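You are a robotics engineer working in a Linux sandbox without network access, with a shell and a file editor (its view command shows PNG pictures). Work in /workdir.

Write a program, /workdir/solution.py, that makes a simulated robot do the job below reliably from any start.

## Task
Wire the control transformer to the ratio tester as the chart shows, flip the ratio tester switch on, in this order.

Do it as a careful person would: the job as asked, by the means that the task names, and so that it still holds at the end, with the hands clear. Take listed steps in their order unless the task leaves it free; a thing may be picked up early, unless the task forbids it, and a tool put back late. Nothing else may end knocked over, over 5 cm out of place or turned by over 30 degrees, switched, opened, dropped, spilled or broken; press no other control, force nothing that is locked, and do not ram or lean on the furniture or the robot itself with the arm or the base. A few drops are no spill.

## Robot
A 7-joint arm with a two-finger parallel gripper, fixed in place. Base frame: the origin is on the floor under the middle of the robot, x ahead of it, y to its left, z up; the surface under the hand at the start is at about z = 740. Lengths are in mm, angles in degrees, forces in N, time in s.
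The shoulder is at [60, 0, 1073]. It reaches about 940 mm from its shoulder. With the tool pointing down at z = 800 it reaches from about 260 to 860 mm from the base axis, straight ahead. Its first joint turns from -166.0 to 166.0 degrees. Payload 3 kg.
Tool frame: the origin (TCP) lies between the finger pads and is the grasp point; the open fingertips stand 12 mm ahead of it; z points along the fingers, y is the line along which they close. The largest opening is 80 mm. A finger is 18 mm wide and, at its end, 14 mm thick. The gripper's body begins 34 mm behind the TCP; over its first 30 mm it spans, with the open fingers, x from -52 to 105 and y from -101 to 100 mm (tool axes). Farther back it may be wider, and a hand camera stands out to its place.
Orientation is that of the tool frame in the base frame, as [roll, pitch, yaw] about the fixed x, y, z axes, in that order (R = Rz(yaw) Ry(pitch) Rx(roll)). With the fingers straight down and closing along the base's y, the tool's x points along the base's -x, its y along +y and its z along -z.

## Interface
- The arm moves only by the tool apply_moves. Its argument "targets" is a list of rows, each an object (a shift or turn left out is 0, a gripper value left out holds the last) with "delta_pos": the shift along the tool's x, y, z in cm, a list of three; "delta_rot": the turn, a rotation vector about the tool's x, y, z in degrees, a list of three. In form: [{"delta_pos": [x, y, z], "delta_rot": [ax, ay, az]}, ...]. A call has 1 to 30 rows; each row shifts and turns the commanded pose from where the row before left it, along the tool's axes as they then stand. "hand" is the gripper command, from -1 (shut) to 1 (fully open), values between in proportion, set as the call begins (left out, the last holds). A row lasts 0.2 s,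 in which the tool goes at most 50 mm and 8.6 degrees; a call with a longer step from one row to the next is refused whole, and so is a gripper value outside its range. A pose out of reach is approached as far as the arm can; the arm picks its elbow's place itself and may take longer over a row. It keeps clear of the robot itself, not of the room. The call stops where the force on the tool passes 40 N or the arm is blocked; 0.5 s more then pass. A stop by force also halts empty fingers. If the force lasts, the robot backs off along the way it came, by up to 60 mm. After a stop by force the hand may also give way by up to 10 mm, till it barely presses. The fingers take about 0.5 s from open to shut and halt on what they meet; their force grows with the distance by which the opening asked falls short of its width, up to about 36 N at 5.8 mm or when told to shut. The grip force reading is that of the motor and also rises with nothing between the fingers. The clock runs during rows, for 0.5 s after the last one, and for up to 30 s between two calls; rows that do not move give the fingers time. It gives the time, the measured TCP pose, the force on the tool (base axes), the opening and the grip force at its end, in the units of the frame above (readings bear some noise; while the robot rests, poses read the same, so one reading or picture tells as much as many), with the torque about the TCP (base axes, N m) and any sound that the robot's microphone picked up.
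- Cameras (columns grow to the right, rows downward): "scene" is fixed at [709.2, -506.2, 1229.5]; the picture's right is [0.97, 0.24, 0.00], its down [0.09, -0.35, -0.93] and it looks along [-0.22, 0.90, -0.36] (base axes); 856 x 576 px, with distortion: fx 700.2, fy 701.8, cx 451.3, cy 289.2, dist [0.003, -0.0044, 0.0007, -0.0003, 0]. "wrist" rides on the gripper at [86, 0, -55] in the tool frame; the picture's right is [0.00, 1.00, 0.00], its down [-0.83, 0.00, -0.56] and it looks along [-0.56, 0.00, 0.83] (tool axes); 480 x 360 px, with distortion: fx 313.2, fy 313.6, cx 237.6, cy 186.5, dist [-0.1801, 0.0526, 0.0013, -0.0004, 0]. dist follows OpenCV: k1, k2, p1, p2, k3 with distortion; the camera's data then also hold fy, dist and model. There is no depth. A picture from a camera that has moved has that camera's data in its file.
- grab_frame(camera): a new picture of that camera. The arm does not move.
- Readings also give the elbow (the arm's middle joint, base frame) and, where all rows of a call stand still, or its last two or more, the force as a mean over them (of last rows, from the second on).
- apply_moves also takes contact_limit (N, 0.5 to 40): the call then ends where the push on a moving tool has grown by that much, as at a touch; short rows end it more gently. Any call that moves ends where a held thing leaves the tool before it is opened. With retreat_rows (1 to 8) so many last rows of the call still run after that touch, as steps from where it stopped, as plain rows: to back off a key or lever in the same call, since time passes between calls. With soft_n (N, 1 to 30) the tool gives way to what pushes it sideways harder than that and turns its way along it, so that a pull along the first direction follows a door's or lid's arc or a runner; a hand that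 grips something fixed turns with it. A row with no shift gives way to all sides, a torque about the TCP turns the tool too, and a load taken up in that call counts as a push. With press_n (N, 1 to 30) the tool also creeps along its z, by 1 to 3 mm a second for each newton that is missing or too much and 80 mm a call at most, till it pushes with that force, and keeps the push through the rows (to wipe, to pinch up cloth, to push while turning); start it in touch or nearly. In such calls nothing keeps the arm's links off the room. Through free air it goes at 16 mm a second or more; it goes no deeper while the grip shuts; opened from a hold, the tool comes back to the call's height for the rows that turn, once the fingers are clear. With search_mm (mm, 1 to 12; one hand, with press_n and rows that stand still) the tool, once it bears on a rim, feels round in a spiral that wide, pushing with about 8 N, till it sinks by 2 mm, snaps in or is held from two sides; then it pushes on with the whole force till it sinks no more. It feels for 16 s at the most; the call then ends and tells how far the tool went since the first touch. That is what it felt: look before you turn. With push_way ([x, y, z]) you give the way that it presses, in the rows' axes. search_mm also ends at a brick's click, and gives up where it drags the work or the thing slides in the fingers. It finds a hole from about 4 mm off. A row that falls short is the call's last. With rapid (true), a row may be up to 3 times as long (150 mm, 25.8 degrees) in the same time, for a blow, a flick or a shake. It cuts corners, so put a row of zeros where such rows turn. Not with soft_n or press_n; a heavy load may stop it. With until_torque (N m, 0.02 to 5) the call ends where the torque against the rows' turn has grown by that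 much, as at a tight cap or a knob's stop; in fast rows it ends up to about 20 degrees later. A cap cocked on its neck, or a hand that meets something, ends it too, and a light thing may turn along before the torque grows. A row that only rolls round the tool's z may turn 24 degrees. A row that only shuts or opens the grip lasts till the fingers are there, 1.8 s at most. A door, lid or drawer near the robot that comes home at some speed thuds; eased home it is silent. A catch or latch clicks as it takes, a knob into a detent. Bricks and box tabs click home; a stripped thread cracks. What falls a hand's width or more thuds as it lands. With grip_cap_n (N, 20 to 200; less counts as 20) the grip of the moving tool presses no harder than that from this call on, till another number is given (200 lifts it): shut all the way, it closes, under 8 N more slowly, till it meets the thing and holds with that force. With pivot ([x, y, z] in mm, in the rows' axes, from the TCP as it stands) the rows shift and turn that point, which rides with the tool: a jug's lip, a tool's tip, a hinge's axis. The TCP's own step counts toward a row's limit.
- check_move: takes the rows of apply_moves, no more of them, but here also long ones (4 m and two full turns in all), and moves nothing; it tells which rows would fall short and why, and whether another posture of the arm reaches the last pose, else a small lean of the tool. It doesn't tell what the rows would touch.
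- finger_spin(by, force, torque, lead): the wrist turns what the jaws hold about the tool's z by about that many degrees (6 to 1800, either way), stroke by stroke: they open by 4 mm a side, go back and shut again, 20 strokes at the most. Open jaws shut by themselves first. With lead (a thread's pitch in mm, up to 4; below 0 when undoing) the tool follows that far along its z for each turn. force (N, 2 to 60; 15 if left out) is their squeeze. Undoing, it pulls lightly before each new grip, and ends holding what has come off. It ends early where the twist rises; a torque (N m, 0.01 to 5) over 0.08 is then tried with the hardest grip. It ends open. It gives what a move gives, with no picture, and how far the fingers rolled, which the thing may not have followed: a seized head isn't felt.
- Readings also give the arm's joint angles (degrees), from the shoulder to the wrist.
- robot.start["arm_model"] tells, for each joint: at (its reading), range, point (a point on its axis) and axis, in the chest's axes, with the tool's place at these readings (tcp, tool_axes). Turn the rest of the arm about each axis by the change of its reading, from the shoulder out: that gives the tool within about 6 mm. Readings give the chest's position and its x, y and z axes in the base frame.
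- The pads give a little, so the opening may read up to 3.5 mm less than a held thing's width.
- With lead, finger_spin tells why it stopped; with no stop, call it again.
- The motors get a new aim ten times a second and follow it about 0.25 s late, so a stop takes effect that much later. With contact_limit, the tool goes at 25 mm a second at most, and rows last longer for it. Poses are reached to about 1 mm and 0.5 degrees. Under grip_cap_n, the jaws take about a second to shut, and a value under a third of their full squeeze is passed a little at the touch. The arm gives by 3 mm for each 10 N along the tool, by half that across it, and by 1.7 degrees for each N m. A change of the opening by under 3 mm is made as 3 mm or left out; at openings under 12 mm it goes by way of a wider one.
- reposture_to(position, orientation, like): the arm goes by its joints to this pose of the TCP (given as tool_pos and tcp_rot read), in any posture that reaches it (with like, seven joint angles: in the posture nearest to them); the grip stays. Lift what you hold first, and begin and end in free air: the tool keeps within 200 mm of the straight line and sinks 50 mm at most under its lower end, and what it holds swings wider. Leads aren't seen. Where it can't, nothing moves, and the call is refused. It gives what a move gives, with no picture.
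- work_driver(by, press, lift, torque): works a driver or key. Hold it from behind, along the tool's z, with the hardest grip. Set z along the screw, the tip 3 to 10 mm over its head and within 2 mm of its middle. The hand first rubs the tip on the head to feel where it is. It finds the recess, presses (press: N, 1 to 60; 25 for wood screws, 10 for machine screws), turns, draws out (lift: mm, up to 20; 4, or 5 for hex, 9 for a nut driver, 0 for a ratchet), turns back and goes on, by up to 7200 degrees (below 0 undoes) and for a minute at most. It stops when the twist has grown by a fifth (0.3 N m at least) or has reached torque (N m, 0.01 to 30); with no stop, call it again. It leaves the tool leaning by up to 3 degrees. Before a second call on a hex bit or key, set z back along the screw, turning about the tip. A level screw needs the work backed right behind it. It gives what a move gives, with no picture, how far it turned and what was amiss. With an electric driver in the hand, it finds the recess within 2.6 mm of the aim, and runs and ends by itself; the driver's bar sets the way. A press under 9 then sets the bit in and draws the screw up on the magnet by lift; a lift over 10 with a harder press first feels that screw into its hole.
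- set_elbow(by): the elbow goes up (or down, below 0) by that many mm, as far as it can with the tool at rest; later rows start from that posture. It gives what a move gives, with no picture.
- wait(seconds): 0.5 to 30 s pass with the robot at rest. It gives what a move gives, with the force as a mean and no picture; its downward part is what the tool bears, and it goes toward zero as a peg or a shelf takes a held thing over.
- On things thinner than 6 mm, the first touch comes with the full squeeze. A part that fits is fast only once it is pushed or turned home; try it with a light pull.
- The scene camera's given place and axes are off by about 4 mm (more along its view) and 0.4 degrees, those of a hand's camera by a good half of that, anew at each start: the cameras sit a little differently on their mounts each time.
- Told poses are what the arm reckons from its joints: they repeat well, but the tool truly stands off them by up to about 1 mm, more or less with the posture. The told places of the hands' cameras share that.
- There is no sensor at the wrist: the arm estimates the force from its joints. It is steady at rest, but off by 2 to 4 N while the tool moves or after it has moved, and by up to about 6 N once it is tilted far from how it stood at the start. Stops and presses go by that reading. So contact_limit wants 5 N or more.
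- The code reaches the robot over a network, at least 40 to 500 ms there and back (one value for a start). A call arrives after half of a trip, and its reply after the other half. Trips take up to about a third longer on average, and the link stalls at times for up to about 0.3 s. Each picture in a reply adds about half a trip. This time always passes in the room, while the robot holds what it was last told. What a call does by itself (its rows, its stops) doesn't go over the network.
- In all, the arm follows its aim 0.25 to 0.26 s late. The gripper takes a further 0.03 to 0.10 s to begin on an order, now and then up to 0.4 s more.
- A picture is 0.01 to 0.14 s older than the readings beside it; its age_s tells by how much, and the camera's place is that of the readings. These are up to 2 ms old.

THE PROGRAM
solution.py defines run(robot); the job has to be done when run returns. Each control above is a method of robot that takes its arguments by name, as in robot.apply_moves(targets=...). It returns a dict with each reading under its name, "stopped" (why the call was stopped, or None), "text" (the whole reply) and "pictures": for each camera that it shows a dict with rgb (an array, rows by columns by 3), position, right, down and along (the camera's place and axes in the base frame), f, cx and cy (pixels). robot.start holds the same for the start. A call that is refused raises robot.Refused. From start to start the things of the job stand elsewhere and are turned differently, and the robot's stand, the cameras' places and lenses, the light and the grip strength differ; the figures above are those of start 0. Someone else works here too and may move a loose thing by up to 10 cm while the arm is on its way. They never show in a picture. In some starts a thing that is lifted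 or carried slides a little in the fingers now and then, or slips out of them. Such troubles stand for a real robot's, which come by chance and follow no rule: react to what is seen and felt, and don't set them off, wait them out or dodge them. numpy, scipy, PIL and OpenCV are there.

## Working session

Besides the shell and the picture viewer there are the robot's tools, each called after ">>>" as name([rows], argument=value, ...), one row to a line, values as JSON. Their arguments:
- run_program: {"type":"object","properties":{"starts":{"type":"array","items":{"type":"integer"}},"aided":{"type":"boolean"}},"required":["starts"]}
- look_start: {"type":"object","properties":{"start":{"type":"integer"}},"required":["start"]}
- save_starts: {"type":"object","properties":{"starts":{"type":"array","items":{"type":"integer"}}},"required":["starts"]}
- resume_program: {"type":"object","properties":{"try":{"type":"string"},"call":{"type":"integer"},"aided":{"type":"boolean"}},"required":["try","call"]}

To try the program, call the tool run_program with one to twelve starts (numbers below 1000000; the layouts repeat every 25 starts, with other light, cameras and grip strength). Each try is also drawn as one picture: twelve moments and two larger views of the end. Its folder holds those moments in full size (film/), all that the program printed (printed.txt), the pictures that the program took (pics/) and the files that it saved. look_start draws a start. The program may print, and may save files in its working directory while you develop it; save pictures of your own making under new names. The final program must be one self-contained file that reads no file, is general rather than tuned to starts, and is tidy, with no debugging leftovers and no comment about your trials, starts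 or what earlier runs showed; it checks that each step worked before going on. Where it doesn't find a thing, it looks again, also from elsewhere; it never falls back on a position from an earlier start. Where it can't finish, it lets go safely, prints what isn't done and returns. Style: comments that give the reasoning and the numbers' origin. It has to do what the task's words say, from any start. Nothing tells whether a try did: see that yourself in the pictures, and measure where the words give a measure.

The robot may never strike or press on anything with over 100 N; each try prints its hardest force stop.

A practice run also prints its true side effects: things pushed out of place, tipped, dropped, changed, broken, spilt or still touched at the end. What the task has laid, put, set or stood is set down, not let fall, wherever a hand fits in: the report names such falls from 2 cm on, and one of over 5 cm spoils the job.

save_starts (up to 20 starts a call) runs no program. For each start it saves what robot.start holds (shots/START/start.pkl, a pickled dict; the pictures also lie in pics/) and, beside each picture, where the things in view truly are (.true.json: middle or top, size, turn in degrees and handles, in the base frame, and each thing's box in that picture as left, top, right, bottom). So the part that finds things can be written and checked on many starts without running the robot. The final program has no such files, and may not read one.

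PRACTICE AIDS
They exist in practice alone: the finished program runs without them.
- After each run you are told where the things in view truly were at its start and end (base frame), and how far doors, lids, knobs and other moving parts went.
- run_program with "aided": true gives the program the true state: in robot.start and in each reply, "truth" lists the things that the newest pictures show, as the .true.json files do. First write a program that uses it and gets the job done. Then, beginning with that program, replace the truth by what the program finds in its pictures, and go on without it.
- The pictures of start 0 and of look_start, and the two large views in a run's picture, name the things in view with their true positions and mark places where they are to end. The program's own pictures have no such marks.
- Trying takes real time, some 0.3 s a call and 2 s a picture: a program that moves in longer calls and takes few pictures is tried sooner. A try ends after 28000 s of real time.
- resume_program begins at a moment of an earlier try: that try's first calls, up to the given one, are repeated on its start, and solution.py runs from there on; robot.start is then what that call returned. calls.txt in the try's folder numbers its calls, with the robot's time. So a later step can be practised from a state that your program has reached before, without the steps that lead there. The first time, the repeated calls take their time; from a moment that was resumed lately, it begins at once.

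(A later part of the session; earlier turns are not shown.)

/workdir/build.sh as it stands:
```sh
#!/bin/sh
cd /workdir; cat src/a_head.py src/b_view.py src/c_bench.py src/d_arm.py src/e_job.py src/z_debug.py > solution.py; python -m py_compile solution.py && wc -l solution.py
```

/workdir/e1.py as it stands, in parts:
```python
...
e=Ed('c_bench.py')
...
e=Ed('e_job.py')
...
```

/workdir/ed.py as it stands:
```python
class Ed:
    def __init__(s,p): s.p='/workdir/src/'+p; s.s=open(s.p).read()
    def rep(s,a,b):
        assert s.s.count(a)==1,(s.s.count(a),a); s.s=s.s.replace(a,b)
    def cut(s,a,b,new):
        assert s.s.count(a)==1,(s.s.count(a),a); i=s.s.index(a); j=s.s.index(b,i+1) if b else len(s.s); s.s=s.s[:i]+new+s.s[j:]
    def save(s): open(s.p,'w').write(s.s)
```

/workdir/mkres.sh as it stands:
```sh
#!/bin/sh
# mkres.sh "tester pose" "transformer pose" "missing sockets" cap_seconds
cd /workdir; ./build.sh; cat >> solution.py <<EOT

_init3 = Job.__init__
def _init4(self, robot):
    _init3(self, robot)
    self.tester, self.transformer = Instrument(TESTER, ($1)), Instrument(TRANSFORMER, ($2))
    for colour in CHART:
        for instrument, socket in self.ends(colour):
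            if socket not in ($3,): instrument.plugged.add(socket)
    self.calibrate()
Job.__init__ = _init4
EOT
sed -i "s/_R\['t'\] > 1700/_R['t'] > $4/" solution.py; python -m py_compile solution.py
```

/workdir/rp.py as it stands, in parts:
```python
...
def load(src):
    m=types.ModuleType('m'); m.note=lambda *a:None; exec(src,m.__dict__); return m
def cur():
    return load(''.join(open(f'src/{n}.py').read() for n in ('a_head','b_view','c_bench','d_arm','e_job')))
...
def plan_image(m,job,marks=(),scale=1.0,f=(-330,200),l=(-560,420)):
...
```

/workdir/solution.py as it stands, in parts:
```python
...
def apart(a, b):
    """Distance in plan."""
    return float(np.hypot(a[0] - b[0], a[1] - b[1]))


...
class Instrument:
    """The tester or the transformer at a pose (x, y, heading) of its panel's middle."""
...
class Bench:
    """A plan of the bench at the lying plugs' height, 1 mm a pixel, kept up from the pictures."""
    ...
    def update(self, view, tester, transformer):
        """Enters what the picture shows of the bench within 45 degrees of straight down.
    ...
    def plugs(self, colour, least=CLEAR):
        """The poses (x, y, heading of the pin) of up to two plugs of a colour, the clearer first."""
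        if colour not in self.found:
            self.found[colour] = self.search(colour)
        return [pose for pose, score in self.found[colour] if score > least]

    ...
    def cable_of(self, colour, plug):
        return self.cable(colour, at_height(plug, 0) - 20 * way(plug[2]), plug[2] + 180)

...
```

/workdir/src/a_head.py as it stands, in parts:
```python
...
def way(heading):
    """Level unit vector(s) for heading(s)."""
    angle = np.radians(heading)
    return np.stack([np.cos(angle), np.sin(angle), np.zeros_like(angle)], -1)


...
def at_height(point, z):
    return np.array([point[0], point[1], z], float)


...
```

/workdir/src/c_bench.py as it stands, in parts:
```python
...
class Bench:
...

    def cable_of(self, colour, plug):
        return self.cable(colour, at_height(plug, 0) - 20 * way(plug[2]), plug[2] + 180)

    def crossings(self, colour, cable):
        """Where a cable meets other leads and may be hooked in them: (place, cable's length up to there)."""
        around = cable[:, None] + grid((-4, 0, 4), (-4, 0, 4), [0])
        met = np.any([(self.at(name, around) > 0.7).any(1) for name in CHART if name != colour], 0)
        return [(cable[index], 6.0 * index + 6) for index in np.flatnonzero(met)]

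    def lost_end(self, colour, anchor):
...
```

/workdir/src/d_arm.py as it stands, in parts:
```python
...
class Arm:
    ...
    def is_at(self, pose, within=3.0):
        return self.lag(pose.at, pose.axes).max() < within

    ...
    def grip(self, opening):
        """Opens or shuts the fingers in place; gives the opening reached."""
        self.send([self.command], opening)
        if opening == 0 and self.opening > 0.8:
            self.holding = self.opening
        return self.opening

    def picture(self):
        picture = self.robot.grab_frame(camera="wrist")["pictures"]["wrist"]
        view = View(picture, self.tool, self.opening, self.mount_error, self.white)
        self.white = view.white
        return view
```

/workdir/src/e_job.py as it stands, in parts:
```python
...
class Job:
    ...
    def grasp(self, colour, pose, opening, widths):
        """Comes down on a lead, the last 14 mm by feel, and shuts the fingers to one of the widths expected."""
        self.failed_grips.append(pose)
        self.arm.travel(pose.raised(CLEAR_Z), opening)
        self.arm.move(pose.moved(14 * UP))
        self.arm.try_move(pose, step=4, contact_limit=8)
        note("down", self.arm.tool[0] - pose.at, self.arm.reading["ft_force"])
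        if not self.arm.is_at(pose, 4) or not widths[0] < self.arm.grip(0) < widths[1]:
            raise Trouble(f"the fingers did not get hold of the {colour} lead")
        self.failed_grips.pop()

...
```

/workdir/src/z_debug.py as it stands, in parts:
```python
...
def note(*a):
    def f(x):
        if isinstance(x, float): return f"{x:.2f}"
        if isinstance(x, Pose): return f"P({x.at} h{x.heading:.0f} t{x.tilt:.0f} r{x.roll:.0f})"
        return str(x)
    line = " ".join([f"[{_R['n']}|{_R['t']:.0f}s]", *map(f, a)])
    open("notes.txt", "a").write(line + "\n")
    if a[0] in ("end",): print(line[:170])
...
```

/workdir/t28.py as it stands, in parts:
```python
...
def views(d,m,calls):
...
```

```bash
cd /workdir && cp final_027.py solution.py; cat runs/029_start223/notes.txt | cut -c1-150; cat > t32.py <<'E'
from t28 import *
m=cur(); d='029_start223'
st,L=pickle.load(open(f'runs/{d}/log.pkl','rb'))
te,tr=m.Instrument(m.TESTER,(399.5,504.4,45)),m.Instrument(m.TRANSFORMER,(585.7,340.9,46.5))
te.plugged={'H1','H2','X1','X2'}; tr.plugged={'230 V','N','24 V'}
calls=[i for i,e in enumerate(L,1) if e[0]=='grab_frame']
if __name__=='__main__':
  print(calls); b=m.Bench(); row=[]; raw=[]
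  for i,v in views(d,m,calls[2:]):
    b.update(v,te,tr); b.plugs('blue'); print(i,v.tool_at,[(p,round(s,2)) for p,s in b.found['blue']])
    if m.apart(v.tool_at,(292,514))<120:
        j=types.SimpleNamespace(tester=te,bench=b,instruments=(te,tr))
        cab=b.cable_of('blue',np.array([292.5,512,87.]))
        row.append(plan_image(m,j,[(p,(0,255,0)) for p,s in b.found['blue']]+[(c[:2],(255,0,255)) for c in cab],1.5,f=(-230,10),l=(-170,150)))
        raw.append(L[i-1][2]['pictures']['wrist']['rgb'][...,::-1])
  cv2.imwrite('v/p.png',np.vstack([np.hstack(raw[:3]),np.hstack(row[:3])]))
E
python t32.py
```

```text
[25|815s] straightened 600 -45 [63.8, 13.8, 2.3, 112.9, -0.7, 53.4, -134.6]
[28|817s] unconfirmed blue [292.8 511.8  87. ]
[46|836s] end
[2, 6, 9, 12, 15, 18, 21, 28, 31, 34, 37, 40, 43]
9 [ 674.4   96.4 1030.7] []
12 [ 455.4  232.8 1030.5] []
15 [ 294.9  390.2 1030.6] [(array([292., 515.,  90.]), 0.44), (array([343.5, 403. , 146. ]), 0.31)]
18 [ 154.4  609.6 1030.2] [(array([292.8, 511.8,  87. ]), 0.86), (array([343.5, 403. , 146. ]), 0.31)]
21 [271.  472.6 890.5] [(array([387.5, 359. , 152. ]), 0.33)]
28 [248.5 515.2 890. ] [(array([350. , 381.2, 148. ]), 0.39)]
31 [ 270.1  471.9 1029.5] []
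34 [ 294.6  389.7 1029.9] [(array([292., 514.,  90.]), 0.48), (array([344., 403., 146.]), 0.33)]
37 [ 155.8  609.  1029.6] [(array([292.8, 512. ,  88. ]), 0.88), (array([344., 403., 146.]), 0.33)]
40 [270.  473.5 889.9] []
43 [247.7 516.1 890.1] [(array([349.8, 381.8, 148. ]), 0.39)]
```

View /workdir/v/p.png

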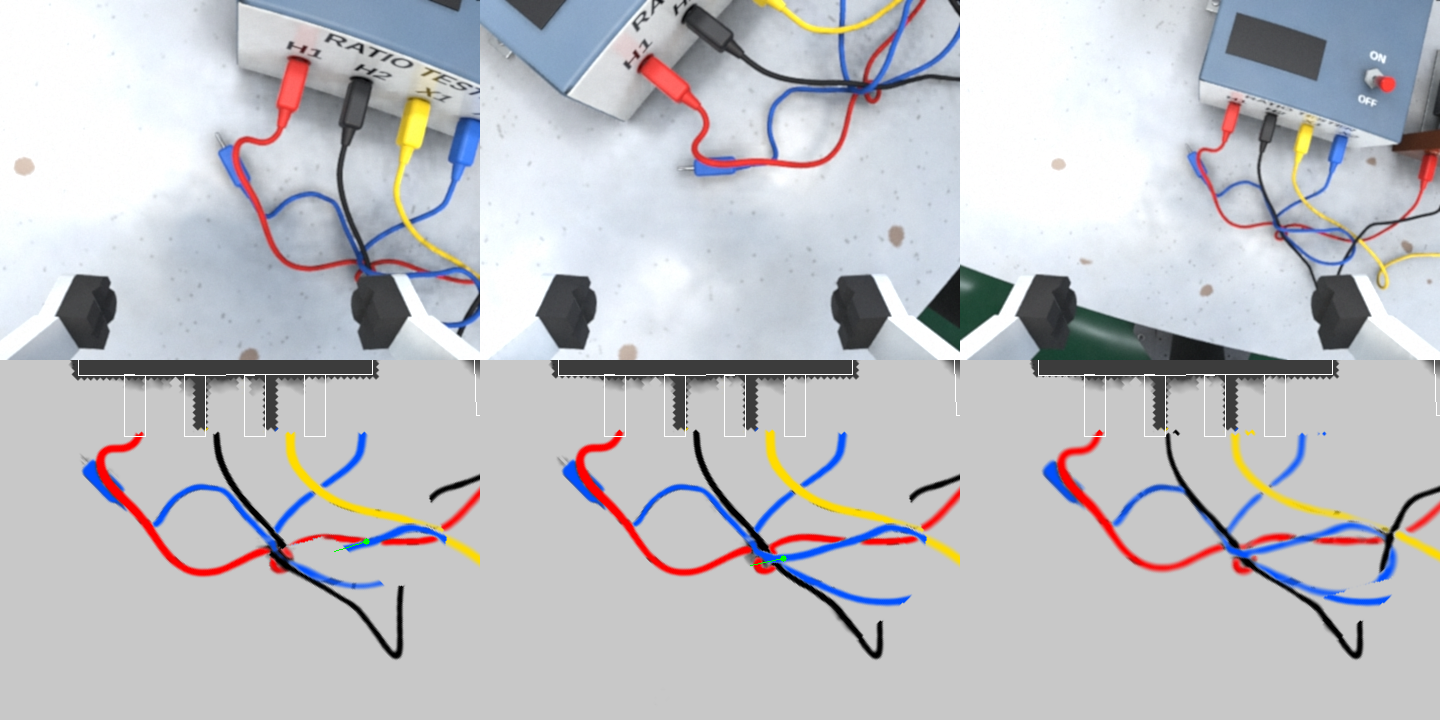

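```bash
cd /workdir && python - <<'E'
from ed import Ed
e=Ed('c_bench.py')
e.cut('    def cable_of(','    def crossings(','''    def cable_of(self, colour, plug):
        """The cable behind a plug. Where another lies along its beginning, it may come out to either side."""
        for behind, bend in ((20, 0), *itertools.product(range(32, 81, 6), (-70, 70))):
            cable = self.cable(colour, at_height(plug, 0) - behind * way(plug[2]), plug[2] + 180 + bend)
            if len(cable) > 5:
                break
        return cable

''')
e.save()
e=Ed('e_job.py')
e.rep('''        if not self.arm.is_at(pose, 4) or not widths[0] < self.arm.grip(0) < widths[1]:
''','''        if not self.arm.is_at(pose, 4) or not widths[0] < self.arm.grip(0) < widths[1]:
            note("nohold", self.arm.opening, self.arm.picture() and "")
''')
e.save()
E
python t32.py >/dev/null; python - <<'E'
import cv2
cv2.imwrite('/workdir/v/p.png',cv2.imread('/workdir/v/p.png')[360:660])
E
./mkres.sh "399.5,504.4,45" "585.7,340.9,46.5" "'0 V'" 1300
```

```text
1683 solution.py
```

View /workdir/v/p.png

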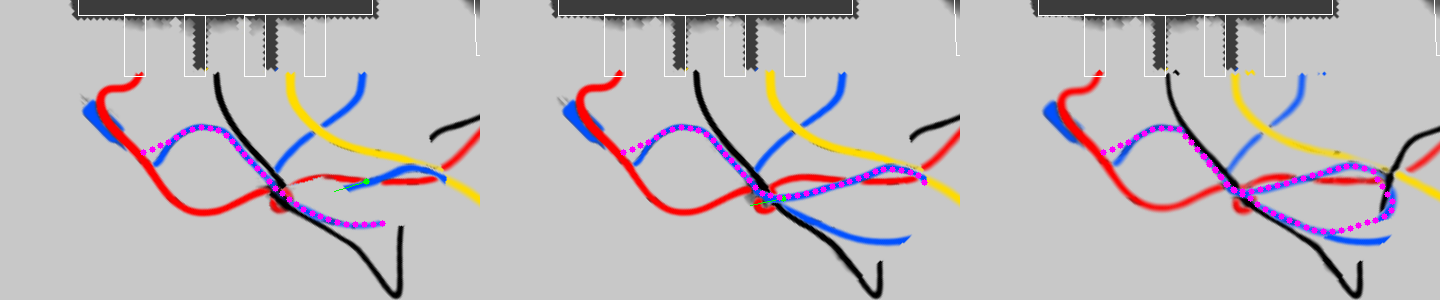

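>>> resume_program(try="028_start223", call=535)

```text
start 223: the program ran to its end; ended at 1110 s after 208 calls; force stops 0; side effects: none; picture: runs/030_start223/film.png
truly, at the start (base frame, mm): red test lead middle [482.0, 147.0, 742.0]; red plug middle [589.0, 234.0, 746.0], turned -61.0 degrees; red plug middle [613.0, 190.0, 746.0], turned -61.0 degrees; black test lead middle [165.0, 655.0, 744.0]; black plug middle [220.0, 786.0, 746.0], turned -33.0 degrees; black plug middle [257.0, 753.0, 746.0], turned -34.0 degrees; yellow test lead middle [778.0, 77.0, 742.0]; yellow plug middle [847.0, 197.0, 746.0], turned -40.0 degrees; yellow plug middle [885.0, 164.0, 746.0], turned -40.0 degrees; blue test lead middle [182.0, 616.0, 744.0]; blue plug middle [306.0, 676.0, 746.0], turned -74.0 degrees; blue plug middle [319.0, 627.0, 746.0], turned -67.0 degrees; ratio tester switch middle [467.0, 495.0, 862.0], turned to -25.0 degrees (shut -25.0, open 25.0)
truly, at the end (base frame, mm): red test lead middle [397.0, 399.0, 787.0]; red plug middle [522.0, 383.0, 790.0], turned -44.0 degrees; red plug middle [347.0, 537.0, 790.0], turned -43.0 degrees; black test lead middle [411.0, 368.0, 781.0]; black plug middle [546.0, 359.0, 790.0], turned -44.0 degrees; black plug middle [376.0, 509.0, 790.0], turned -44.0 degrees; yellow test lead middle [459.0, 318.0, 769.0]; yellow plug middle [629.0, 281.0, 790.0], turned -44.0 degrees; yellow plug middle [404.0, 482.0, 790.0], turned -44.0 degrees; blue test lead middle [428.0, 371.0, 787.0]; blue plug middle [433.0, 454.0, 790.0], turned -45.0 degrees; blue plug middle [579.0, 328.0, 790.0], turned -134.0 degrees; ratio tester switch middle [480.0, 509.0, 862.0], turned to 25.0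 degrees (shut -25.0, open 25.0); control transformer middle [636.0, 396.0, 802.0], turned -44.0 degrees
truly, parts that move: ratio tester switch turns from -25 (shut) to 25 (open) degrees: -25 at the start, -25 to 25 on the way, 25 at the end
Trying again: the fingers did not get hold of the blue lead.
Trying again: the fingers did not get hold of the blue lead.
Done: all four leads are connected and the tester is switched on.
[208|1110s] end
```

```bash
cd /workdir && ls && cat final.sh && wc -l src/*.py && cat src/e_job.py
```

```text
__pycache__
base.py
build.sh
chk.py
e1.py
e2.py
e3.py
e4.py
e5.py
ed.py
exp1.py
exp2.py
final.sh
final_027.py
kin.py
lg.py
lp.py
mkexp.sh
mkres.sh
pics
rp.py
runs
shots
solution.py
src
src_016
src_017
src_020
src_021
src_025
src_027
start0
t1.py
t10.py
t11.py
t12.py
t13.py
t14.py
t15.py
t16.py
t2.py
t20.py
t21.py
t22.py
t23.py
t24.py
t25.py
t26.py
t27.py
t28.py
t29.py
t3.py
t30.py
t31.py
t32.py
t4.py
t5.py
t6.py
t7.py
t8.py
t9.py
tools.py
tv.py
v
xs.py
#!/bin/sh
cd /workdir; cat src/a_head.py src/b_view.py src/c_bench.py src/d_arm.py src/e_job.py | grep -v '^ *note(' > solution.py; python -m py_compile solution.py && wc -l solution.py
  187 src/a_head.py
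  242 src/b_view.py
  186 src/c_bench.py
  252 src/d_arm.py
  776 src/e_job.py
   40 src/z_debug.py
   26 src/z_inject.py
 1709 total


# ---------------------------------------------------------------------------------------------------
# The job
# ---------------------------------------------------------------------------------------------------

# A plug is held with the fingers leaning 25 degrees towards its pin and the TCP 7 mm behind its middle.
# The hand's body then stays 7 mm off the panel with the plug home, and the camera looks down on the pin.
GRIP_TILT = 25.0
GRIP_BACK = 7.0
GRIP_UP = 9.4               # TCP above the plug's axis: the leaning fingertips then clear the bench by 1 mm
USUAL_HOLD = np.array([GRIP_BACK, 0, -GRIP_UP]) @ Pose(None, 0, GRIP_TILT).axes     # plug's middle in tool axes
CLEAR_Z = TABLE + 150.0     # TCP height at which fingers and held plug pass over core and switch
SNAG = 14.0                 # a pull that means a caught cable; the force reading wanders by up to 6 N
ROLLS = sorted(range(-45, 46, 5), key=abs)

Held = namedtuple("Held", "colour middle")      # a plug in the fingers: its middle in tool axes


class Job:
    """What is known of the work so far, and the steps that do the rest."""

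    def __init__(self, robot):
        self.arm, self.bench = Arm(robot), Bench()
        self.tester = self.transformer = None
        self.last_seen = {}         # colour -> where to look first for its loose plug
        self.held = None
        self.failed_grips = []      # so that a second attempt goes another way
        self.landings = []          # likewise: where the plug in work has been moved to so far
        self.setbacks = dict.fromkeys(CHART, 0)

    @property
    def instruments(self):
        return self.tester, self.transformer

    @property
    def front(self):
        """The middle of the place before the panels where the connected cables come to lie."""
        return sum(instrument.point(-120, 0, 0) for instrument in self.instruments) / 2

    def ends(self, colour):
        return list(zip(self.instruments, CHART[colour]))

    def missing(self):
        """The plugs that are not home yet, as (colour, socket)."""
        return [(colour, socket) for colour in CHART for instrument, socket in self.ends(colour)
                if instrument is None or socket not in instrument.plugged]

    def anchor(self, colour):
        """Where the cable leaves this lead's inserted plug, or None while both ends are loose."""
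        return next((instrument.point(-40, instrument.sockets[socket], SOCKET_Z)
                     for instrument, socket in self.ends(colour) if socket in instrument.plugged), None)

    def clearance(self, pose, opening=28):
        """Distance of the hand, of a plug that it holds and of the wrist (55 mm in radius) from the instruments."""
        points = pose.at + hand_points(opening) @ pose.axes.T
        if self.held:
            points = np.vstack([points, pose.at + pose.axes @ self.held.middle + PLUG_TIP * way(pose.heading)])
        wrist = self.arm.wrist(pose)
        return min(min(one.distance(points), one.distance(wrist) - 55) for one in self.instruments)

    # ----- finding the instruments -----

    def calibrate(self):
        """Measures how the wrist camera sits on its mount; a socket forgives less than that error."""
        if self.arm.opening < 78:
            self.arm.grip(80)
        for _ in range(3):
            error = mount_error(self.arm.picture())
            if np.linalg.norm(error) < 15:      # five times the usual error
                self.arm.mount_error += error
                return

    def face(self, instrument):
        """Fixes an instrument's pose from in front of it, by its outline and then by its free sockets."""
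        self.arm.travel(Pose(instrument.point(-55, 0, TABLE + 230), instrument.heading + 180, 0), opening=80)
        view = self.arm.picture()
        for search in (False, True):
            pose, score = (search_instrument(view, instrument.model, self.arm.shoulder) if search
                           else fit_instrument(view, instrument.model, instrument.pose))
            if score > 0.35 and self.adopt(view, instrument, pose):
                return True
        return False

    @staticmethod
    def adopt(view, instrument, pose):
        """Takes over a pose from the outline if the free sockets are seen where it puts them."""
        trial = Instrument(instrument.model, pose)
        free = [socket for socket in trial.sockets if socket not in instrument.plugged]
        found = {socket: find_socket(view, trial, socket) for socket in free}
        seen = [(trial.sockets[socket], trial.local(one[0])) for socket, one in found.items() if one and one[1] > 0.3]
        if len(seen) < len(free) - 1:
            return False
        if len(seen) > 2 and np.ptp([l for l, _ in seen]) > 100:
            ls, points = map(np.array, zip(*seen))
            slope, offset = np.polyfit(ls, points[:, 0], 1)
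            pose = [*trial.point(offset, np.median(points[:, 1] - ls), 0)[:2], pose[2] - np.degrees(slope)]
        instrument.pose = np.array(pose)
        return True

    def find(self, instrument, around):
        """Sweeps the bench about a bearing till the instrument is found and confirmed from its front."""
        for reach, skew in itertools.product((330, 450), (0, 30, -30, 60, -60, 90, -90)):
            if abs(around + skew) > 130:
                continue
            at = at_height(self.arm.shoulder + reach * way(around + skew), TABLE + 370)
            self.arm.travel(Pose(at, around + skew + 180, 0), opening=80)
            pose, score = search_instrument(self.arm.picture(), instrument.model, self.arm.shoulder)
            if score > 0.25 and apart(pose, self.arm.shoulder) < 950:
                instrument.pose = pose
                if self.face(instrument):
                    return
        raise Trouble(f"the {instrument.name} was not found")

    def find_instruments(self):
        """Seeks the transformer from between straight ahead and the hand's bearing, then the tester beside it."""
        tester, transformer = Instrument(TESTER, (0, 0, 0)), Instrument(TRANSFORMER, (0, 0, 0))
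        self.find(transformer, 20 + self.arm.bearing(self.arm.pose.at) / 4)
        self.find(tester, self.arm.bearing(transformer.pose) + 15)
        self.tester, self.transformer = tester, transformer

    def refind_transformer(self):
        """The transformer stands loose, so it may have been pushed or moved."""
        if not self.face(self.transformer):
            self.find(self.transformer, self.arm.bearing(self.transformer.pose))

    # ----- finding plugs -----

    def look(self, point, z=CLEAR_Z, heading=None):
        """Enters a picture from straight above a point (or as near as the arm gets) in the bench plan."""
        self.arm.unwind()
        bearing = self.arm.bearing(point)
        headings = ([] if heading is None else [heading]) + [bearing - 5]
        for nearer, heading in itertools.product(range(0, 400, 40), headings):
            pose = Pose(at_height(point, z) - 45 * way(heading) - nearer * way(bearing), heading, 30)
            if self.clearance(pose) > 15 and self.arm.reaches(pose):
                break
        else:
            return
        self.arm.travel(pose, opening=80)
        if self.bench.update(self.arm.picture(), *self.instruments) > 400:      # 30 mm of the panel's top
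            self.refind_transformer()

    def survey_places(self):
        """Places to look down on: beside and before the instruments first, then farther out."""
        right = self.tester.local(self.transformer.point(0, -95, 0))[1]
        near = [(-60, 270), (-110, 0), (-110, right + 95), (-60, right - 170)]
        far = [(-190, 250), (-190, right - 150), (100, 330), (100, right - 220), (60, -120),
               (-60, 480), (-60, right - 380)]
        return [[self.tester.point(f, l, 0) for f, l in places] for places in (near, far)]

    def survey(self):
        """Renews the plan beside and before the instruments, as a lead that is moved drags others along."""
        places = self.survey_places()[0]
        if apart(places[-1], self.arm.pose.at) < apart(places[0], self.arm.pose.at):
            places.reverse()
        for point in places:
            self.look(point, TABLE + 290)

    def look_for(self, colour):
        """The loose plugs of a lead. Faint ones count only when no clear one is seen anywhere."""
        near, far = self.survey_places()
        hint = self.last_seen.get(colour)
        if hint is not None:
            near, far = [hint] + sorted(near, key=lambda p: apart(p, hint)), sorted(far, key=lambda p: apart(p, hint))
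        for point in near + far:
            if self.bench.plugs(colour):
                break
            self.look(point, TABLE + 290)
        return self.bench.plugs(colour) or self.bench.plugs(colour, Bench.FAINT)

    # ----- taking a plug -----

    def is_usable(self, pose, margin, opening=28):
        """Whether a grip has not failed before, lies off the last joint's stops, has room and is in reach."""
        return (not any(apart(pose.at, other.at) < 8 and abs(wrap(pose.heading - other.heading)) < 20
                        for other in self.failed_grips)
                and abs(wrap(pose.heading - self.arm.stop_heading(pose.at))) > 10
                and not self.bench.meets_plug(pose, opening)
                and self.clearance(pose, opening) > margin and self.arm.reaches(pose))

    def grip_pose(self, plug, margin=6.0):
        """The pose that takes a lying plug ready for its socket, or None. Shutting jaws square up a plug
        that lies a little askew, which helps by walls and at the last joint's stop."""
        for skew in (0, -8, 8, -16, 16, -22, 22):
            pose = Pose(at_height(plug, PLUG_Z + GRIP_UP) - GRIP_BACK * way(plug[2]), plug[2] + skew, GRIP_TILT)
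            # Wound the long way round, the wrist would twist the lead by a whole turn.
            if self.arm.unwound(pose) > self.arm.bearing(plug) - 200 and self.is_usable(pose, margin):
                return pose
        return None

    def is_tangled(self, colour, plug):
        """Whether another cable lies where the fingers come down, or under or over the plug.

        If two moves have not freed it, the fingertips may rest on a cable as long as none is between them.
        """
        reach = 27 if len(self.landings) < 2 else 15
        beside = self.bench.clutter(colour, plug, np.arange(-17, 2, 2), np.arange(-reach, reach + 1, 2))
        along = self.bench.clutter(colour, plug, np.arange(-22, 23, 2), np.arange(-6, 7, 2))
        return beside > 0.015 or along > 0.02

    def is_before_socket(self, plug):
        return any(instrument.overhangs(plug, instrument.sockets) for instrument in self.instruments)

    def effort(self, colour, plug):
        """How much work a plug is to take: 0 as it lies, 1 after moving it, 2 after pulling its cable."""
        if self.grip_pose(plug) and not self.is_tangled(colour, plug):
            return 0
        return 1 if self.plug_pinch(plug) else 2

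    def is_urgent(self, colour, plug):
        """Hanging cables would cover a plug before a socket, or the way by which one has to be pulled out."""
        return self.is_before_socket(plug) or self.effort(colour, plug) == 2

    def first_plug(self, colour, plugs):
        """Of a lead's loose plugs the easier one, unless the other is urgent and has not resisted yet."""
        def rank(plug):
            urgent = self.is_urgent(colour, plug) and len(self.landings) < 3 and not self.setbacks[colour]
            effort = self.effort(colour, plug)
            return not urgent, -effort if urgent else effort, apart(plug, self.tester.pose)

        return min(plugs, key=rank) if len(plugs) > 1 else plugs[0]

    def look_closely(self, colour, plug):
        """The plug's pose from a close look at it, or None if it isn't there."""
        grip = self.grip_pose(plug)
        least = Bench.CLEAR if self.bench.plugs(colour) else Bench.FAINT
        self.last_seen[colour] = plug
        # Gloss, shade or an inserted plug may hide it from one side.
        for heading in (grip and grip.heading, self.arm.bearing(plug) - 70):
            self.look(plug, heading=heading)
            plugs = sorted(self.bench.plugs(colour, least), key=lambda one: apart(one, plug))
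            if plugs and apart(plugs[0], plug) < 25:
                self.last_seen[colour] = plugs[-1]
                return plugs[0]
        return None

    def fetch(self, colour):
        """Takes a loose plug of the lead, after moving it to a better place if need be."""
        unconfirmed = []
        for _ in range(8):
            try:
                plugs = self.look_for(colour)
                if not plugs:
                    self.pull_out(colour, self.lost_end(colour))
                    continue
                self.arm.unwind()
                guess = self.first_plug(colour, plugs)
                plug = self.look_closely(colour, guess)
                self.arm.unwind()
                if plug is None:        # someone has moved it; or, if seen there once more, it lies half hidden
                    note("unconfirmed", colour, guess)
                    if any(apart(guess, other) < 15 for other in unconfirmed):
                        self.pull_out(colour, guess)
                    unconfirmed.append(guess)
                    continue
                effort = self.effort(colour, plug)
                note("fetch", colour, plug, float(self.bench.plug_score(colour, plug[None])[0]), effort)
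                if effort == 0:
                    return self.take(colour, plug)
                (self.shift_plug if effort == 1 else self.pull_out)(colour, plug)
            finally:
                self.bench.forget(colour)
        raise Trouble(f"the {colour} plug could not be taken")

    def lost_end(self, colour):
        """Where to pull a lead out whose plug can't be seen."""
        anchor = self.anchor(colour)
        end = self.bench.lost_end(colour, self.tester.pose if anchor is None else anchor)
        if end is None:
            raise Trouble(f"no loose {colour} plug was found")
        return end

    def grasp(self, colour, pose, opening, widths):
< truncated lines 351-575 >
...      crossed = self.bench.clutter(colour, [*end.at[:2], heading_of(pull)],
                                             np.arange(-0.4 * length, 12, 3), np.arange(-18, 19, 3))
                cost = (self.place_cost(colour, plug) + 0.5 * (length + links.sum()) + 0.3 * abs(skew)
                        + drag + crossed * (6000 if self.is_among_cables(end) else 1000)
                        + 12 * max(0, 35 - self.clearance(hold)) + 4 * max(0, apart(plug, self.arm.shoulder) - 740)
                        + 2 * max(0, wrap(plug[2] - self.arm.bearing(plug)) - 20))
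                if abs(self.arm.swing(grip, end)) < 120 and self.clearance(end) > 7:
                    plans.append((cost, end, plug))
        return plans

    # ----- plugging in -----

    @staticmethod
    def socket_pose(socket_at, heading, roll, middle, gap):
        """The pose that holds a plug on a socket's axis with its body `gap` mm short of home."""
        pose = Pose(None, heading, GRIP_TILT, roll)
        return pose._replace(at=socket_at - (PLUG_NOSE + gap) * way(heading) - pose.axes @ middle)

    def socket_room(self, instrument, socket):
        """For each roll, the hand's room while plugging in: to the instruments, and to each other plug."""
        at = instrument.point(0, instrument.sockets[socket], SOCKET_Z)
        room = []
        for roll in ROLLS:
            poses = [self.socket_pose(at, instrument.heading, roll, USUAL_HOLD, gap) for gap in (0, 11, 22)]
            points = np.vstack([pose.at + hand_points(19) @ pose.axes.T for pose in poses])
            plugs = {name: other.distance(points, [other.plug_box(name)]) + 2      # a plug's place is exact
                     for colour in CHART for other, name in self.ends(colour) if name != socket}
            room.append((min(points[:, 2].min() - TABLE, *[one.distance(points, one.model["boxes"])
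                                                           for one in self.instruments]), plugs))
        return room

    @staticmethod
    def best_roll(room, plugged):
        """The smallest roll that leaves 5 mm of room, else the roomiest; and that room.

        The hand is 200 mm wide, so at a socket next to the other instrument its end has to be lifted over that.
        """
        left = [min(5.0, fixed, *[plugs[name] for name in plugged]) for fixed, plugs in room]
        return ROLLS[int(np.argmax(left))], max(left)

    def next_lead(self):
        """The lead of the next plug, by these rules in their order.

        One that has resisted three times waits. None may take the room that another needs. One that lies
        under another loose lead waits for that, unless they are interwoven. One that is begun is finished.
        Else it is the one nearest to the panels, which would soon be covered; but the outermost sockets'
        cables would hang over the way by which the other leads come, so those count as farther.
        """
        colours = list(dict.fromkeys(colour for colour, _ in self.missing()))
        self.survey()
        self.arm.unwind()
        rooms = {socket: self.socket_room(instrument, socket)
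                 for colour in colours for instrument, socket in self.ends(colour)}

        def lacking_room(order):
            plugged, lacking = self.tester.plugged | self.transformer.plugged, 0.0
            for colour in order:
                for socket in set(CHART[colour]) - plugged:
                    lacking += 5 - self.best_roll(rooms[socket], plugged)[1]
                plugged = plugged | set(CHART[colour])
            return round(lacking)

        def rank(colour):
            others = [other for other in colours if other != colour]
            far = min([apart(plug, self.front) + 150 * self.is_tangled(colour, plug)
                       - 300 * self.is_urgent(colour, plug) for plug in self.bench.plugs(colour)], default=1000)
            covered = any(self.bench.lies_under(colour, other) and not self.bench.lies_under(other, colour)
                          for other in others)
            return (self.setbacks[colour] // 3,
                    min(lacking_room((colour, *rest)) for rest in itertools.permutations(others)),
                    covered, self.anchor(colour) is None, far + 150 * bool({"H1", "24 V"} & set(CHART[colour])))

        return min(colours, key=rank)

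    def route(self, target):
        """Poses on the way to a target that lead round the panels' front, so the cable trails on the bench."""
        start = self.arm.pose
        (f0, l0, _), (f1, l1, z) = self.tester.local(start.at), self.tester.local(target.at)
        corners = [self.tester.local(one.point(0, l, 0)) for one in self.instruments for l in (-95, 95)]
        lane = min([f1] + [f - 70 for f, l, _ in corners if min(l0, l1) - 40 < l < max(l0, l1) + 40])
        if f0 < lane + 20 and f1 < lane + 20:
            return [target]
        first = start._replace(at=self.tester.point(min(f0, lane), l0, z))
        first = first._replace(heading=min(self.arm.unwound(start), self.arm.bearing(first.at) + 15))
        return [first, target._replace(at=self.tester.point(lane, l1, z)), target]

    def aim(self, instrument, socket):
        """Looks at the socket and the held plug together from above; gives the socket's place."""
        # The camera rides 48 mm ahead of the TCP and 90 mm above it. It is to see the panel 22 degrees off
        # its face; any flatter, the panel's gloss hides the sockets.
        for z in np.arange(SOCKET_Z + 55, CLEAR_Z + 1, 15):
            pose = Pose(instrument.point(-48 - 0.4 * (z + 90 - SOCKET_Z), instrument.sockets[socket], z),
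                        instrument.heading, 30)
            if self.clearance(pose) > 12:
                break
        self.carry(self.route(pose), z)
        self.arm.move(pose)
        view = self.arm.picture()
        self.check_held(view, 2.5)
        seen = {name: find_socket(view, instrument, name) for name in instrument.sockets.keys() - instrument.plugged}
        note("sockets", socket, z, {k: (instrument.local(v[0])[:2] - [0, instrument.sockets[k]], round(v[1], 2)) for k, v in seen.items() if v})
        # All free sockets in view must be in their places, or the one aimed at might be a neighbour.
        if not seen[socket] or seen[socket][1] < 0.3 or any(found[1] < 0.15 for found in seen.values() if found):
            raise Trouble(f"socket {socket} is not where it was")
        return seen[socket][0]

    def roll_for(self, instrument, socket):
        others = (self.tester.plugged | self.transformer.plugged) - {socket}
        return self.best_roll(self.socket_room(instrument, socket), others)[0]

    def plug_in(self, instrument, socket):
        """Lines the held plug up on its socket, feels for the hole, pushes the plug home and lets go."""
        at, roll = self.aim(instrument, socket), self.roll_for(instrument, socket)
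        home = self.socket_pose(at, instrument.heading, roll, self.held.middle, 0)
        pin = PLUG_TIP - PLUG_NOSE
        before = home.backed(pin + 8)
        self.carry([before], self.arm.pose.at[2])
        self.arm.move(before.moved(15 * UP), step=30)
        self.arm.move(before, step=8)
        # A socket takes a pin from 1.7 mm off. Height is the least certain, so the touches go up and down first.
        for left, up in ((0, 0), (0, 2.2), (0, -2.2), (2.2, 1), (-2.2, -1), (-2.2, 1), (2.2, -1), (0, 4.4), (0, -4.4)):
            guess = home.moved(home.frame @ [0, left, up])
            self.arm.move(guess.backed(pin + 3), step=8)
            self.arm.try_move(guess.backed(pin - 6), step=1.5, contact_limit=12)
            note("probe", left, up, self.gap(guess), self.arm.reading["ft_force"])
            if self.gap(guess) < pin - 2:
                break
        else:
            self.arm.move(before, step=8)
            raise Trouble(f"the pin did not find socket {socket}")
        self.push_home(guess)
        instrument.plugged.add(socket)
        self.landings, self.failed_grips = [], []
        self.leave_plug()

    def gap(self, home):
        return (home.at - self.arm.tool[0]) @ way(home.heading)

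    def push_home(self, home):
        """Pushes a started plug till it is heard to snap in; in steps, so as not to shove the transformer."""
        self.arm.sounds = ""
        for _ in range(3):
            for gap in (1, -2, -4, -6, -8, -10):        # the arm gives by about 3 mm for each 10 N
                stopped = self.arm.try_move(home.backed(gap), step=2)
                push = -np.array(self.arm.reading["ft_force"]) @ way(home.heading)
                note("push", gap, self.gap(home), self.arm.reading["ft_force"] @ home.frame, stopped, self.arm.sounds, self.arm.opening)
                if "snap" in self.arm.sounds or stopped or push > 30 or self.gap(home) < -3:
                    break
            self.arm.try_move(self.arm.pose)        # ease off, or the opened hand would spring forward
            if "snap" in self.arm.sounds or self.gap(home) < 1:
                return
            self.arm.grip(19)       # it binds: a fresh grip lets it lie straight in the socket
            self.arm.move(home.backed(self.gap(home)))
            self.arm.grip(0)

    def leave_plug(self):
        """Opens just enough to pass the neighbouring plugs, and lifts off along the fingers' faces."""
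        self.held = None
        self.arm.grip(19)
        pose = self.arm.pose
        off = pose.moved(pose.frame @ [-3, 0, 24])
        self.arm.move(off, off.raised(CLEAR_Z), step=24)

    def connect(self, colour):
        """Plugs in a loose end of a lead: into the nearer instrument, unless its other plug lies before that socket."""
        try:
            self.fetch(colour)
            self.plug_in(*min([end for end in self.ends(colour) if end[1] not in end[0].plugged], key=lambda end: (
                end[0].overhangs(self.last_seen[colour], [end[1]]), apart(end[0].pose, self.arm.pose.at))))
        except Trouble:
            self.setbacks[colour] += 1
            raise

    # ----- checking the wiring -----

    def inspect(self, instrument):
        """Looks down on an instrument's plugs. One that is gone counts as missing again, and one that stands
        out of the row (the catch holds the last 3.5 mm) is pushed home."""
        self.arm.travel(Pose(instrument.point(-47 - PLUG_BODY, 0, CLEAR_Z), instrument.heading, 30), opening=80)
        view = self.arm.picture()
        tails = {socket: find_tail(view, colour, instrument, socket)
                 for colour in CHART for socket in CHART[colour] if socket in instrument.plugged}
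        note("tails", {k: (round(g, 1), round(c, 2)) for k, (g, c) in tails.items()})
        gaps = {socket: gap for socket, (gap, score) in tails.items() if score > 0.4}
        instrument.plugged = set(gaps)
        if len(gaps) < len(tails):
            raise Trouble(f"a plug has come out of the {instrument.name}")
        row = min(np.median(list(gaps.values())), 3.0)      # takes out the camera's error, which is under 3 mm
        for socket, gap in gaps.items():
            if gap - row > 2.5:
                self.reseat(instrument, socket, gap - row)

    def reseat(self, instrument, socket, gap):
        """Grips a plug that stands out of its socket and pushes it home."""
        home = self.socket_pose(instrument.point(0, instrument.sockets[socket], SOCKET_Z), instrument.heading,
                                self.roll_for(instrument, socket), USUAL_HOLD, 0)
        grip = home.backed(gap)
        above = grip.moved(24 * grip.frame[:, 2])
        self.arm.travel(above.raised(CLEAR_Z), opening=20)
        self.arm.move(above, step=24)
        self.arm.move(grip, step=5)
        if 11 < self.arm.grip(0) < 14:
            self.push_home(home)
        self.leave_plug()

    # ----- the switch -----

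    def lever_lean(self):
        """How far the lever's red knob is seen ahead of its pivot: about -10 mm for off and 10 mm for on."""
        f, l, z = LEVER
        self.arm.travel(Pose(self.tester.point(f - 47, l, TABLE + 190), self.tester.heading, 30), opening=80)
        spots = grid(np.arange(-25, 26), np.arange(-15, 16), [0])
        red = paint(self.arm.picture().colours(place(spots + [f, l, z + 22], self.tester.pose[None])[0]), "red")
        if red.sum() < 30:      # the knob covers about 130 square mm
            raise Trouble("the switch is not in sight")
        note("lever", red @ spots / red.sum(), red.sum())
        return red @ spots[:, 0] / red.sum()

    def switch_on(self):
        """Pushes the lever over with the shut fingers' edge, 16 mm above its pivot."""
        f, l, z = LEVER
        # The fingers meet the lever with the TCP 27 mm short of the pivot, it clicks over at 14 mm and
        # comes to its stop at 7 mm.
        for short in (9, 6, 3):
            if self.lever_lean() > 4:
                break
            end = Pose(self.tester.point(f - short, l, z + 28), self.tester.heading, 0)
            start = end.backed(38 - short)
            self.arm.travel(start.raised(CLEAR_Z + 10), opening=0)
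            self.arm.move(start, step=15)
            self.arm.try_move(end, step=2)
            self.arm.move(end.backed(12), end.backed(12).raised(CLEAR_Z + 30), step=20)
        else:
            raise Trouble("the switch did not go over")

    def work(self):
        """Does the steps that are left, in their order."""
        if self.tester is None:
            self.calibrate()
            self.find_instruments()
            note("instruments", self.tester.pose, self.transformer.pose)
        else:
            self.put_away()
            self.refind_transformer()
        while self.missing():
            self.connect(self.next_lead())
        self.refind_transformer()
        for instrument in self.instruments:
            self.inspect(instrument)
        self.switch_on()

    def give_up(self):
        """Empties the hand, takes it clear and tells what is left."""
        steps = (self.put_away, self.let_go) if self.tester else ()     # till it is found, the hand only looks
        for step in steps:
            try:
                step()
                break
            except Trouble as trouble:
                print(f"While letting go, {trouble}.")
        left = [f"the {colour} lead is not in socket {socket}" for colour, socket in self.missing()]
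        print("Not done: " + "; ".join(left + ["the tester is not switched on"]) + ".")


def run(robot):
    """Works till the job is done, or till twenty setbacks in a row have brought no further plug home."""
    job = Job(robot)
    fewest, setbacks = len(job.missing()), 0
    while setbacks < 20:
        try:
            job.work()
            print("Done: all four leads are connected and the tester is switched on.")
            return
        except Trouble as trouble:
            print(f"Trying again: {trouble}.")
        setbacks = 1 if len(job.missing()) < fewest else setbacks + 1
        fewest = min(fewest, len(job.missing()))
    job.give_up()
```

```bash
cd /workdir && ls runs | tail -20 && cat runs/030_start223/printed.txt | tail -30; cat runs/030_start223/notes.txt | tail -60
```

```text
026_start134
026_start137
026_start141
026_start145
027_start201
027_start202
027_start203
027_start204
027_start205
027_start206
027_start207
027_start209
027_start210
027_start212
027_start216
027_start223
028_start207
028_start223
029_start223
030_start223
Trying again: the fingers did not get hold of the blue lead.
Trying again: the fingers did not get hold of the blue lead.
Done: all four leads are connected and the tester is switched on.
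[208|1110s] end
[25|814s] straightened 600 -45 [63.2, 13.7, 3.1, 113.0, -1.1, 53.2, -134.3]
[28|816s] unconfirmed blue [292.5 512.   87. ]
[43|832s] unconfirmed blue [292. 512.  90.]
[48|832s] pull P([314.6 471.8 755.1] h725 t28 r0) P([239.6 341.9 755.1] h665 t28 r0) [264.4 388.1  62.7]
[51|837s] down [0.2 0.6 0.5] [-2.8, -0.4, -2.7]
[52|838s] pinched cable 2.40
[65|875s] straightened 600 -45 [56.7, 13.8, 1.7, 112.8, -0.8, 53.4, -134.2]
[76|886s] straightened 600 -45 [62.9, 13.8, 2.5, 112.9, -1.0, 53.4, -134.3]
[78|886s] fetch blue [272.2 402.5  33. ] 0.96 1
[82|895s] down [ 0.2 -0.3  1.7] [-1.2, -0.2, 3.5]
[83|896s] pinched P([272.2 402.5 757. ] h213 t0 r0) 17.20
[85|896s] lay down [229.8 490.3  33. ]
[106|941s] straightened 600 -45 [69.8, 13.9, 2.4, 112.8, -0.7, 53.5, -134.7]
[107|941s] fetch blue [231.8 480.8  52. ] 0.86 0
[111|946s] down [ 0.2 -0.5  0.2] [-0.9, -1.9, -1.0]
[113|947s] nohold 17.20 
[113|947s] TROUBLE the fingers did not get hold of the blue lead grasp<take<fetch<connect [227 474 756] [  70   32   -5  125 -125    3  -41] [-0.7, -1.8, -0.8]
[139|988s] fetch blue [231.5 480.5  53. ] 0.87 0
[143|993s] down [ 0.   0.1 -0.5] [-2.6, -1.6, -0.6]
[145|994s] nohold 17.60 
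[145|994s] TROUBLE the fingers did not get hold of the blue lead grasp<take<fetch<connect [227 474 755] [ 87  32 -20 130 -91   4 -48] [-2.2, -1.9, -0.6]
[173|1042s] straightened 600 -45 [68.2, 13.7, 2.3, 113.0, -0.6, 53.2, -134.6]
[174|1042s] fetch blue [233.5 478.5  50. ] 0.86 0
[178|1047s] down [-0.  -0.2  0.1] [-3.6, 0.8, -0.6]
[181|1049s] nose [-0.4 -0.3] 0.83 12.40
[184|1067s] nose [-0.2  0.1] 0.83 12.40
[184|1067s] sockets 0 V 845.00 {'0 V': (array([0.1, 0.5]), 0.82), '12 V': (array([0. , 0.1]), 0.82)}
[189|1075s] probe 0 0 9.55 [-6.9, -2.6, 0.5]
[190|1077s] push 1 6.94 [-19.7   2.4   3.2] False  12.40
[191|1078s] push -2 3.04 [-18.6   4.1   1.9] False snap 12.40
[198|1094s] tails {'H1': (np.float64(0.4), 0.97), 'H2': (np.float64(-0.7), 0.91), 'X1': (np.float64(-0.6), 0.97), 'X2': (np.float64(-1.2), 0.98)}
[200|1097s] tails {'230 V': (np.float64(1.1), 0.97), 'N': (np.float64(1.6), 0.86), '24 V': (np.float64(1.4), 0.95), '0 V': (np.float64(1.1), 0.94)}
[202|1100s] lever [-9.9  0.3  0. ] 185.87798
[208|1110s] lever [12.1  0.5  0. ] 192.46895
[208|1110s] end
```

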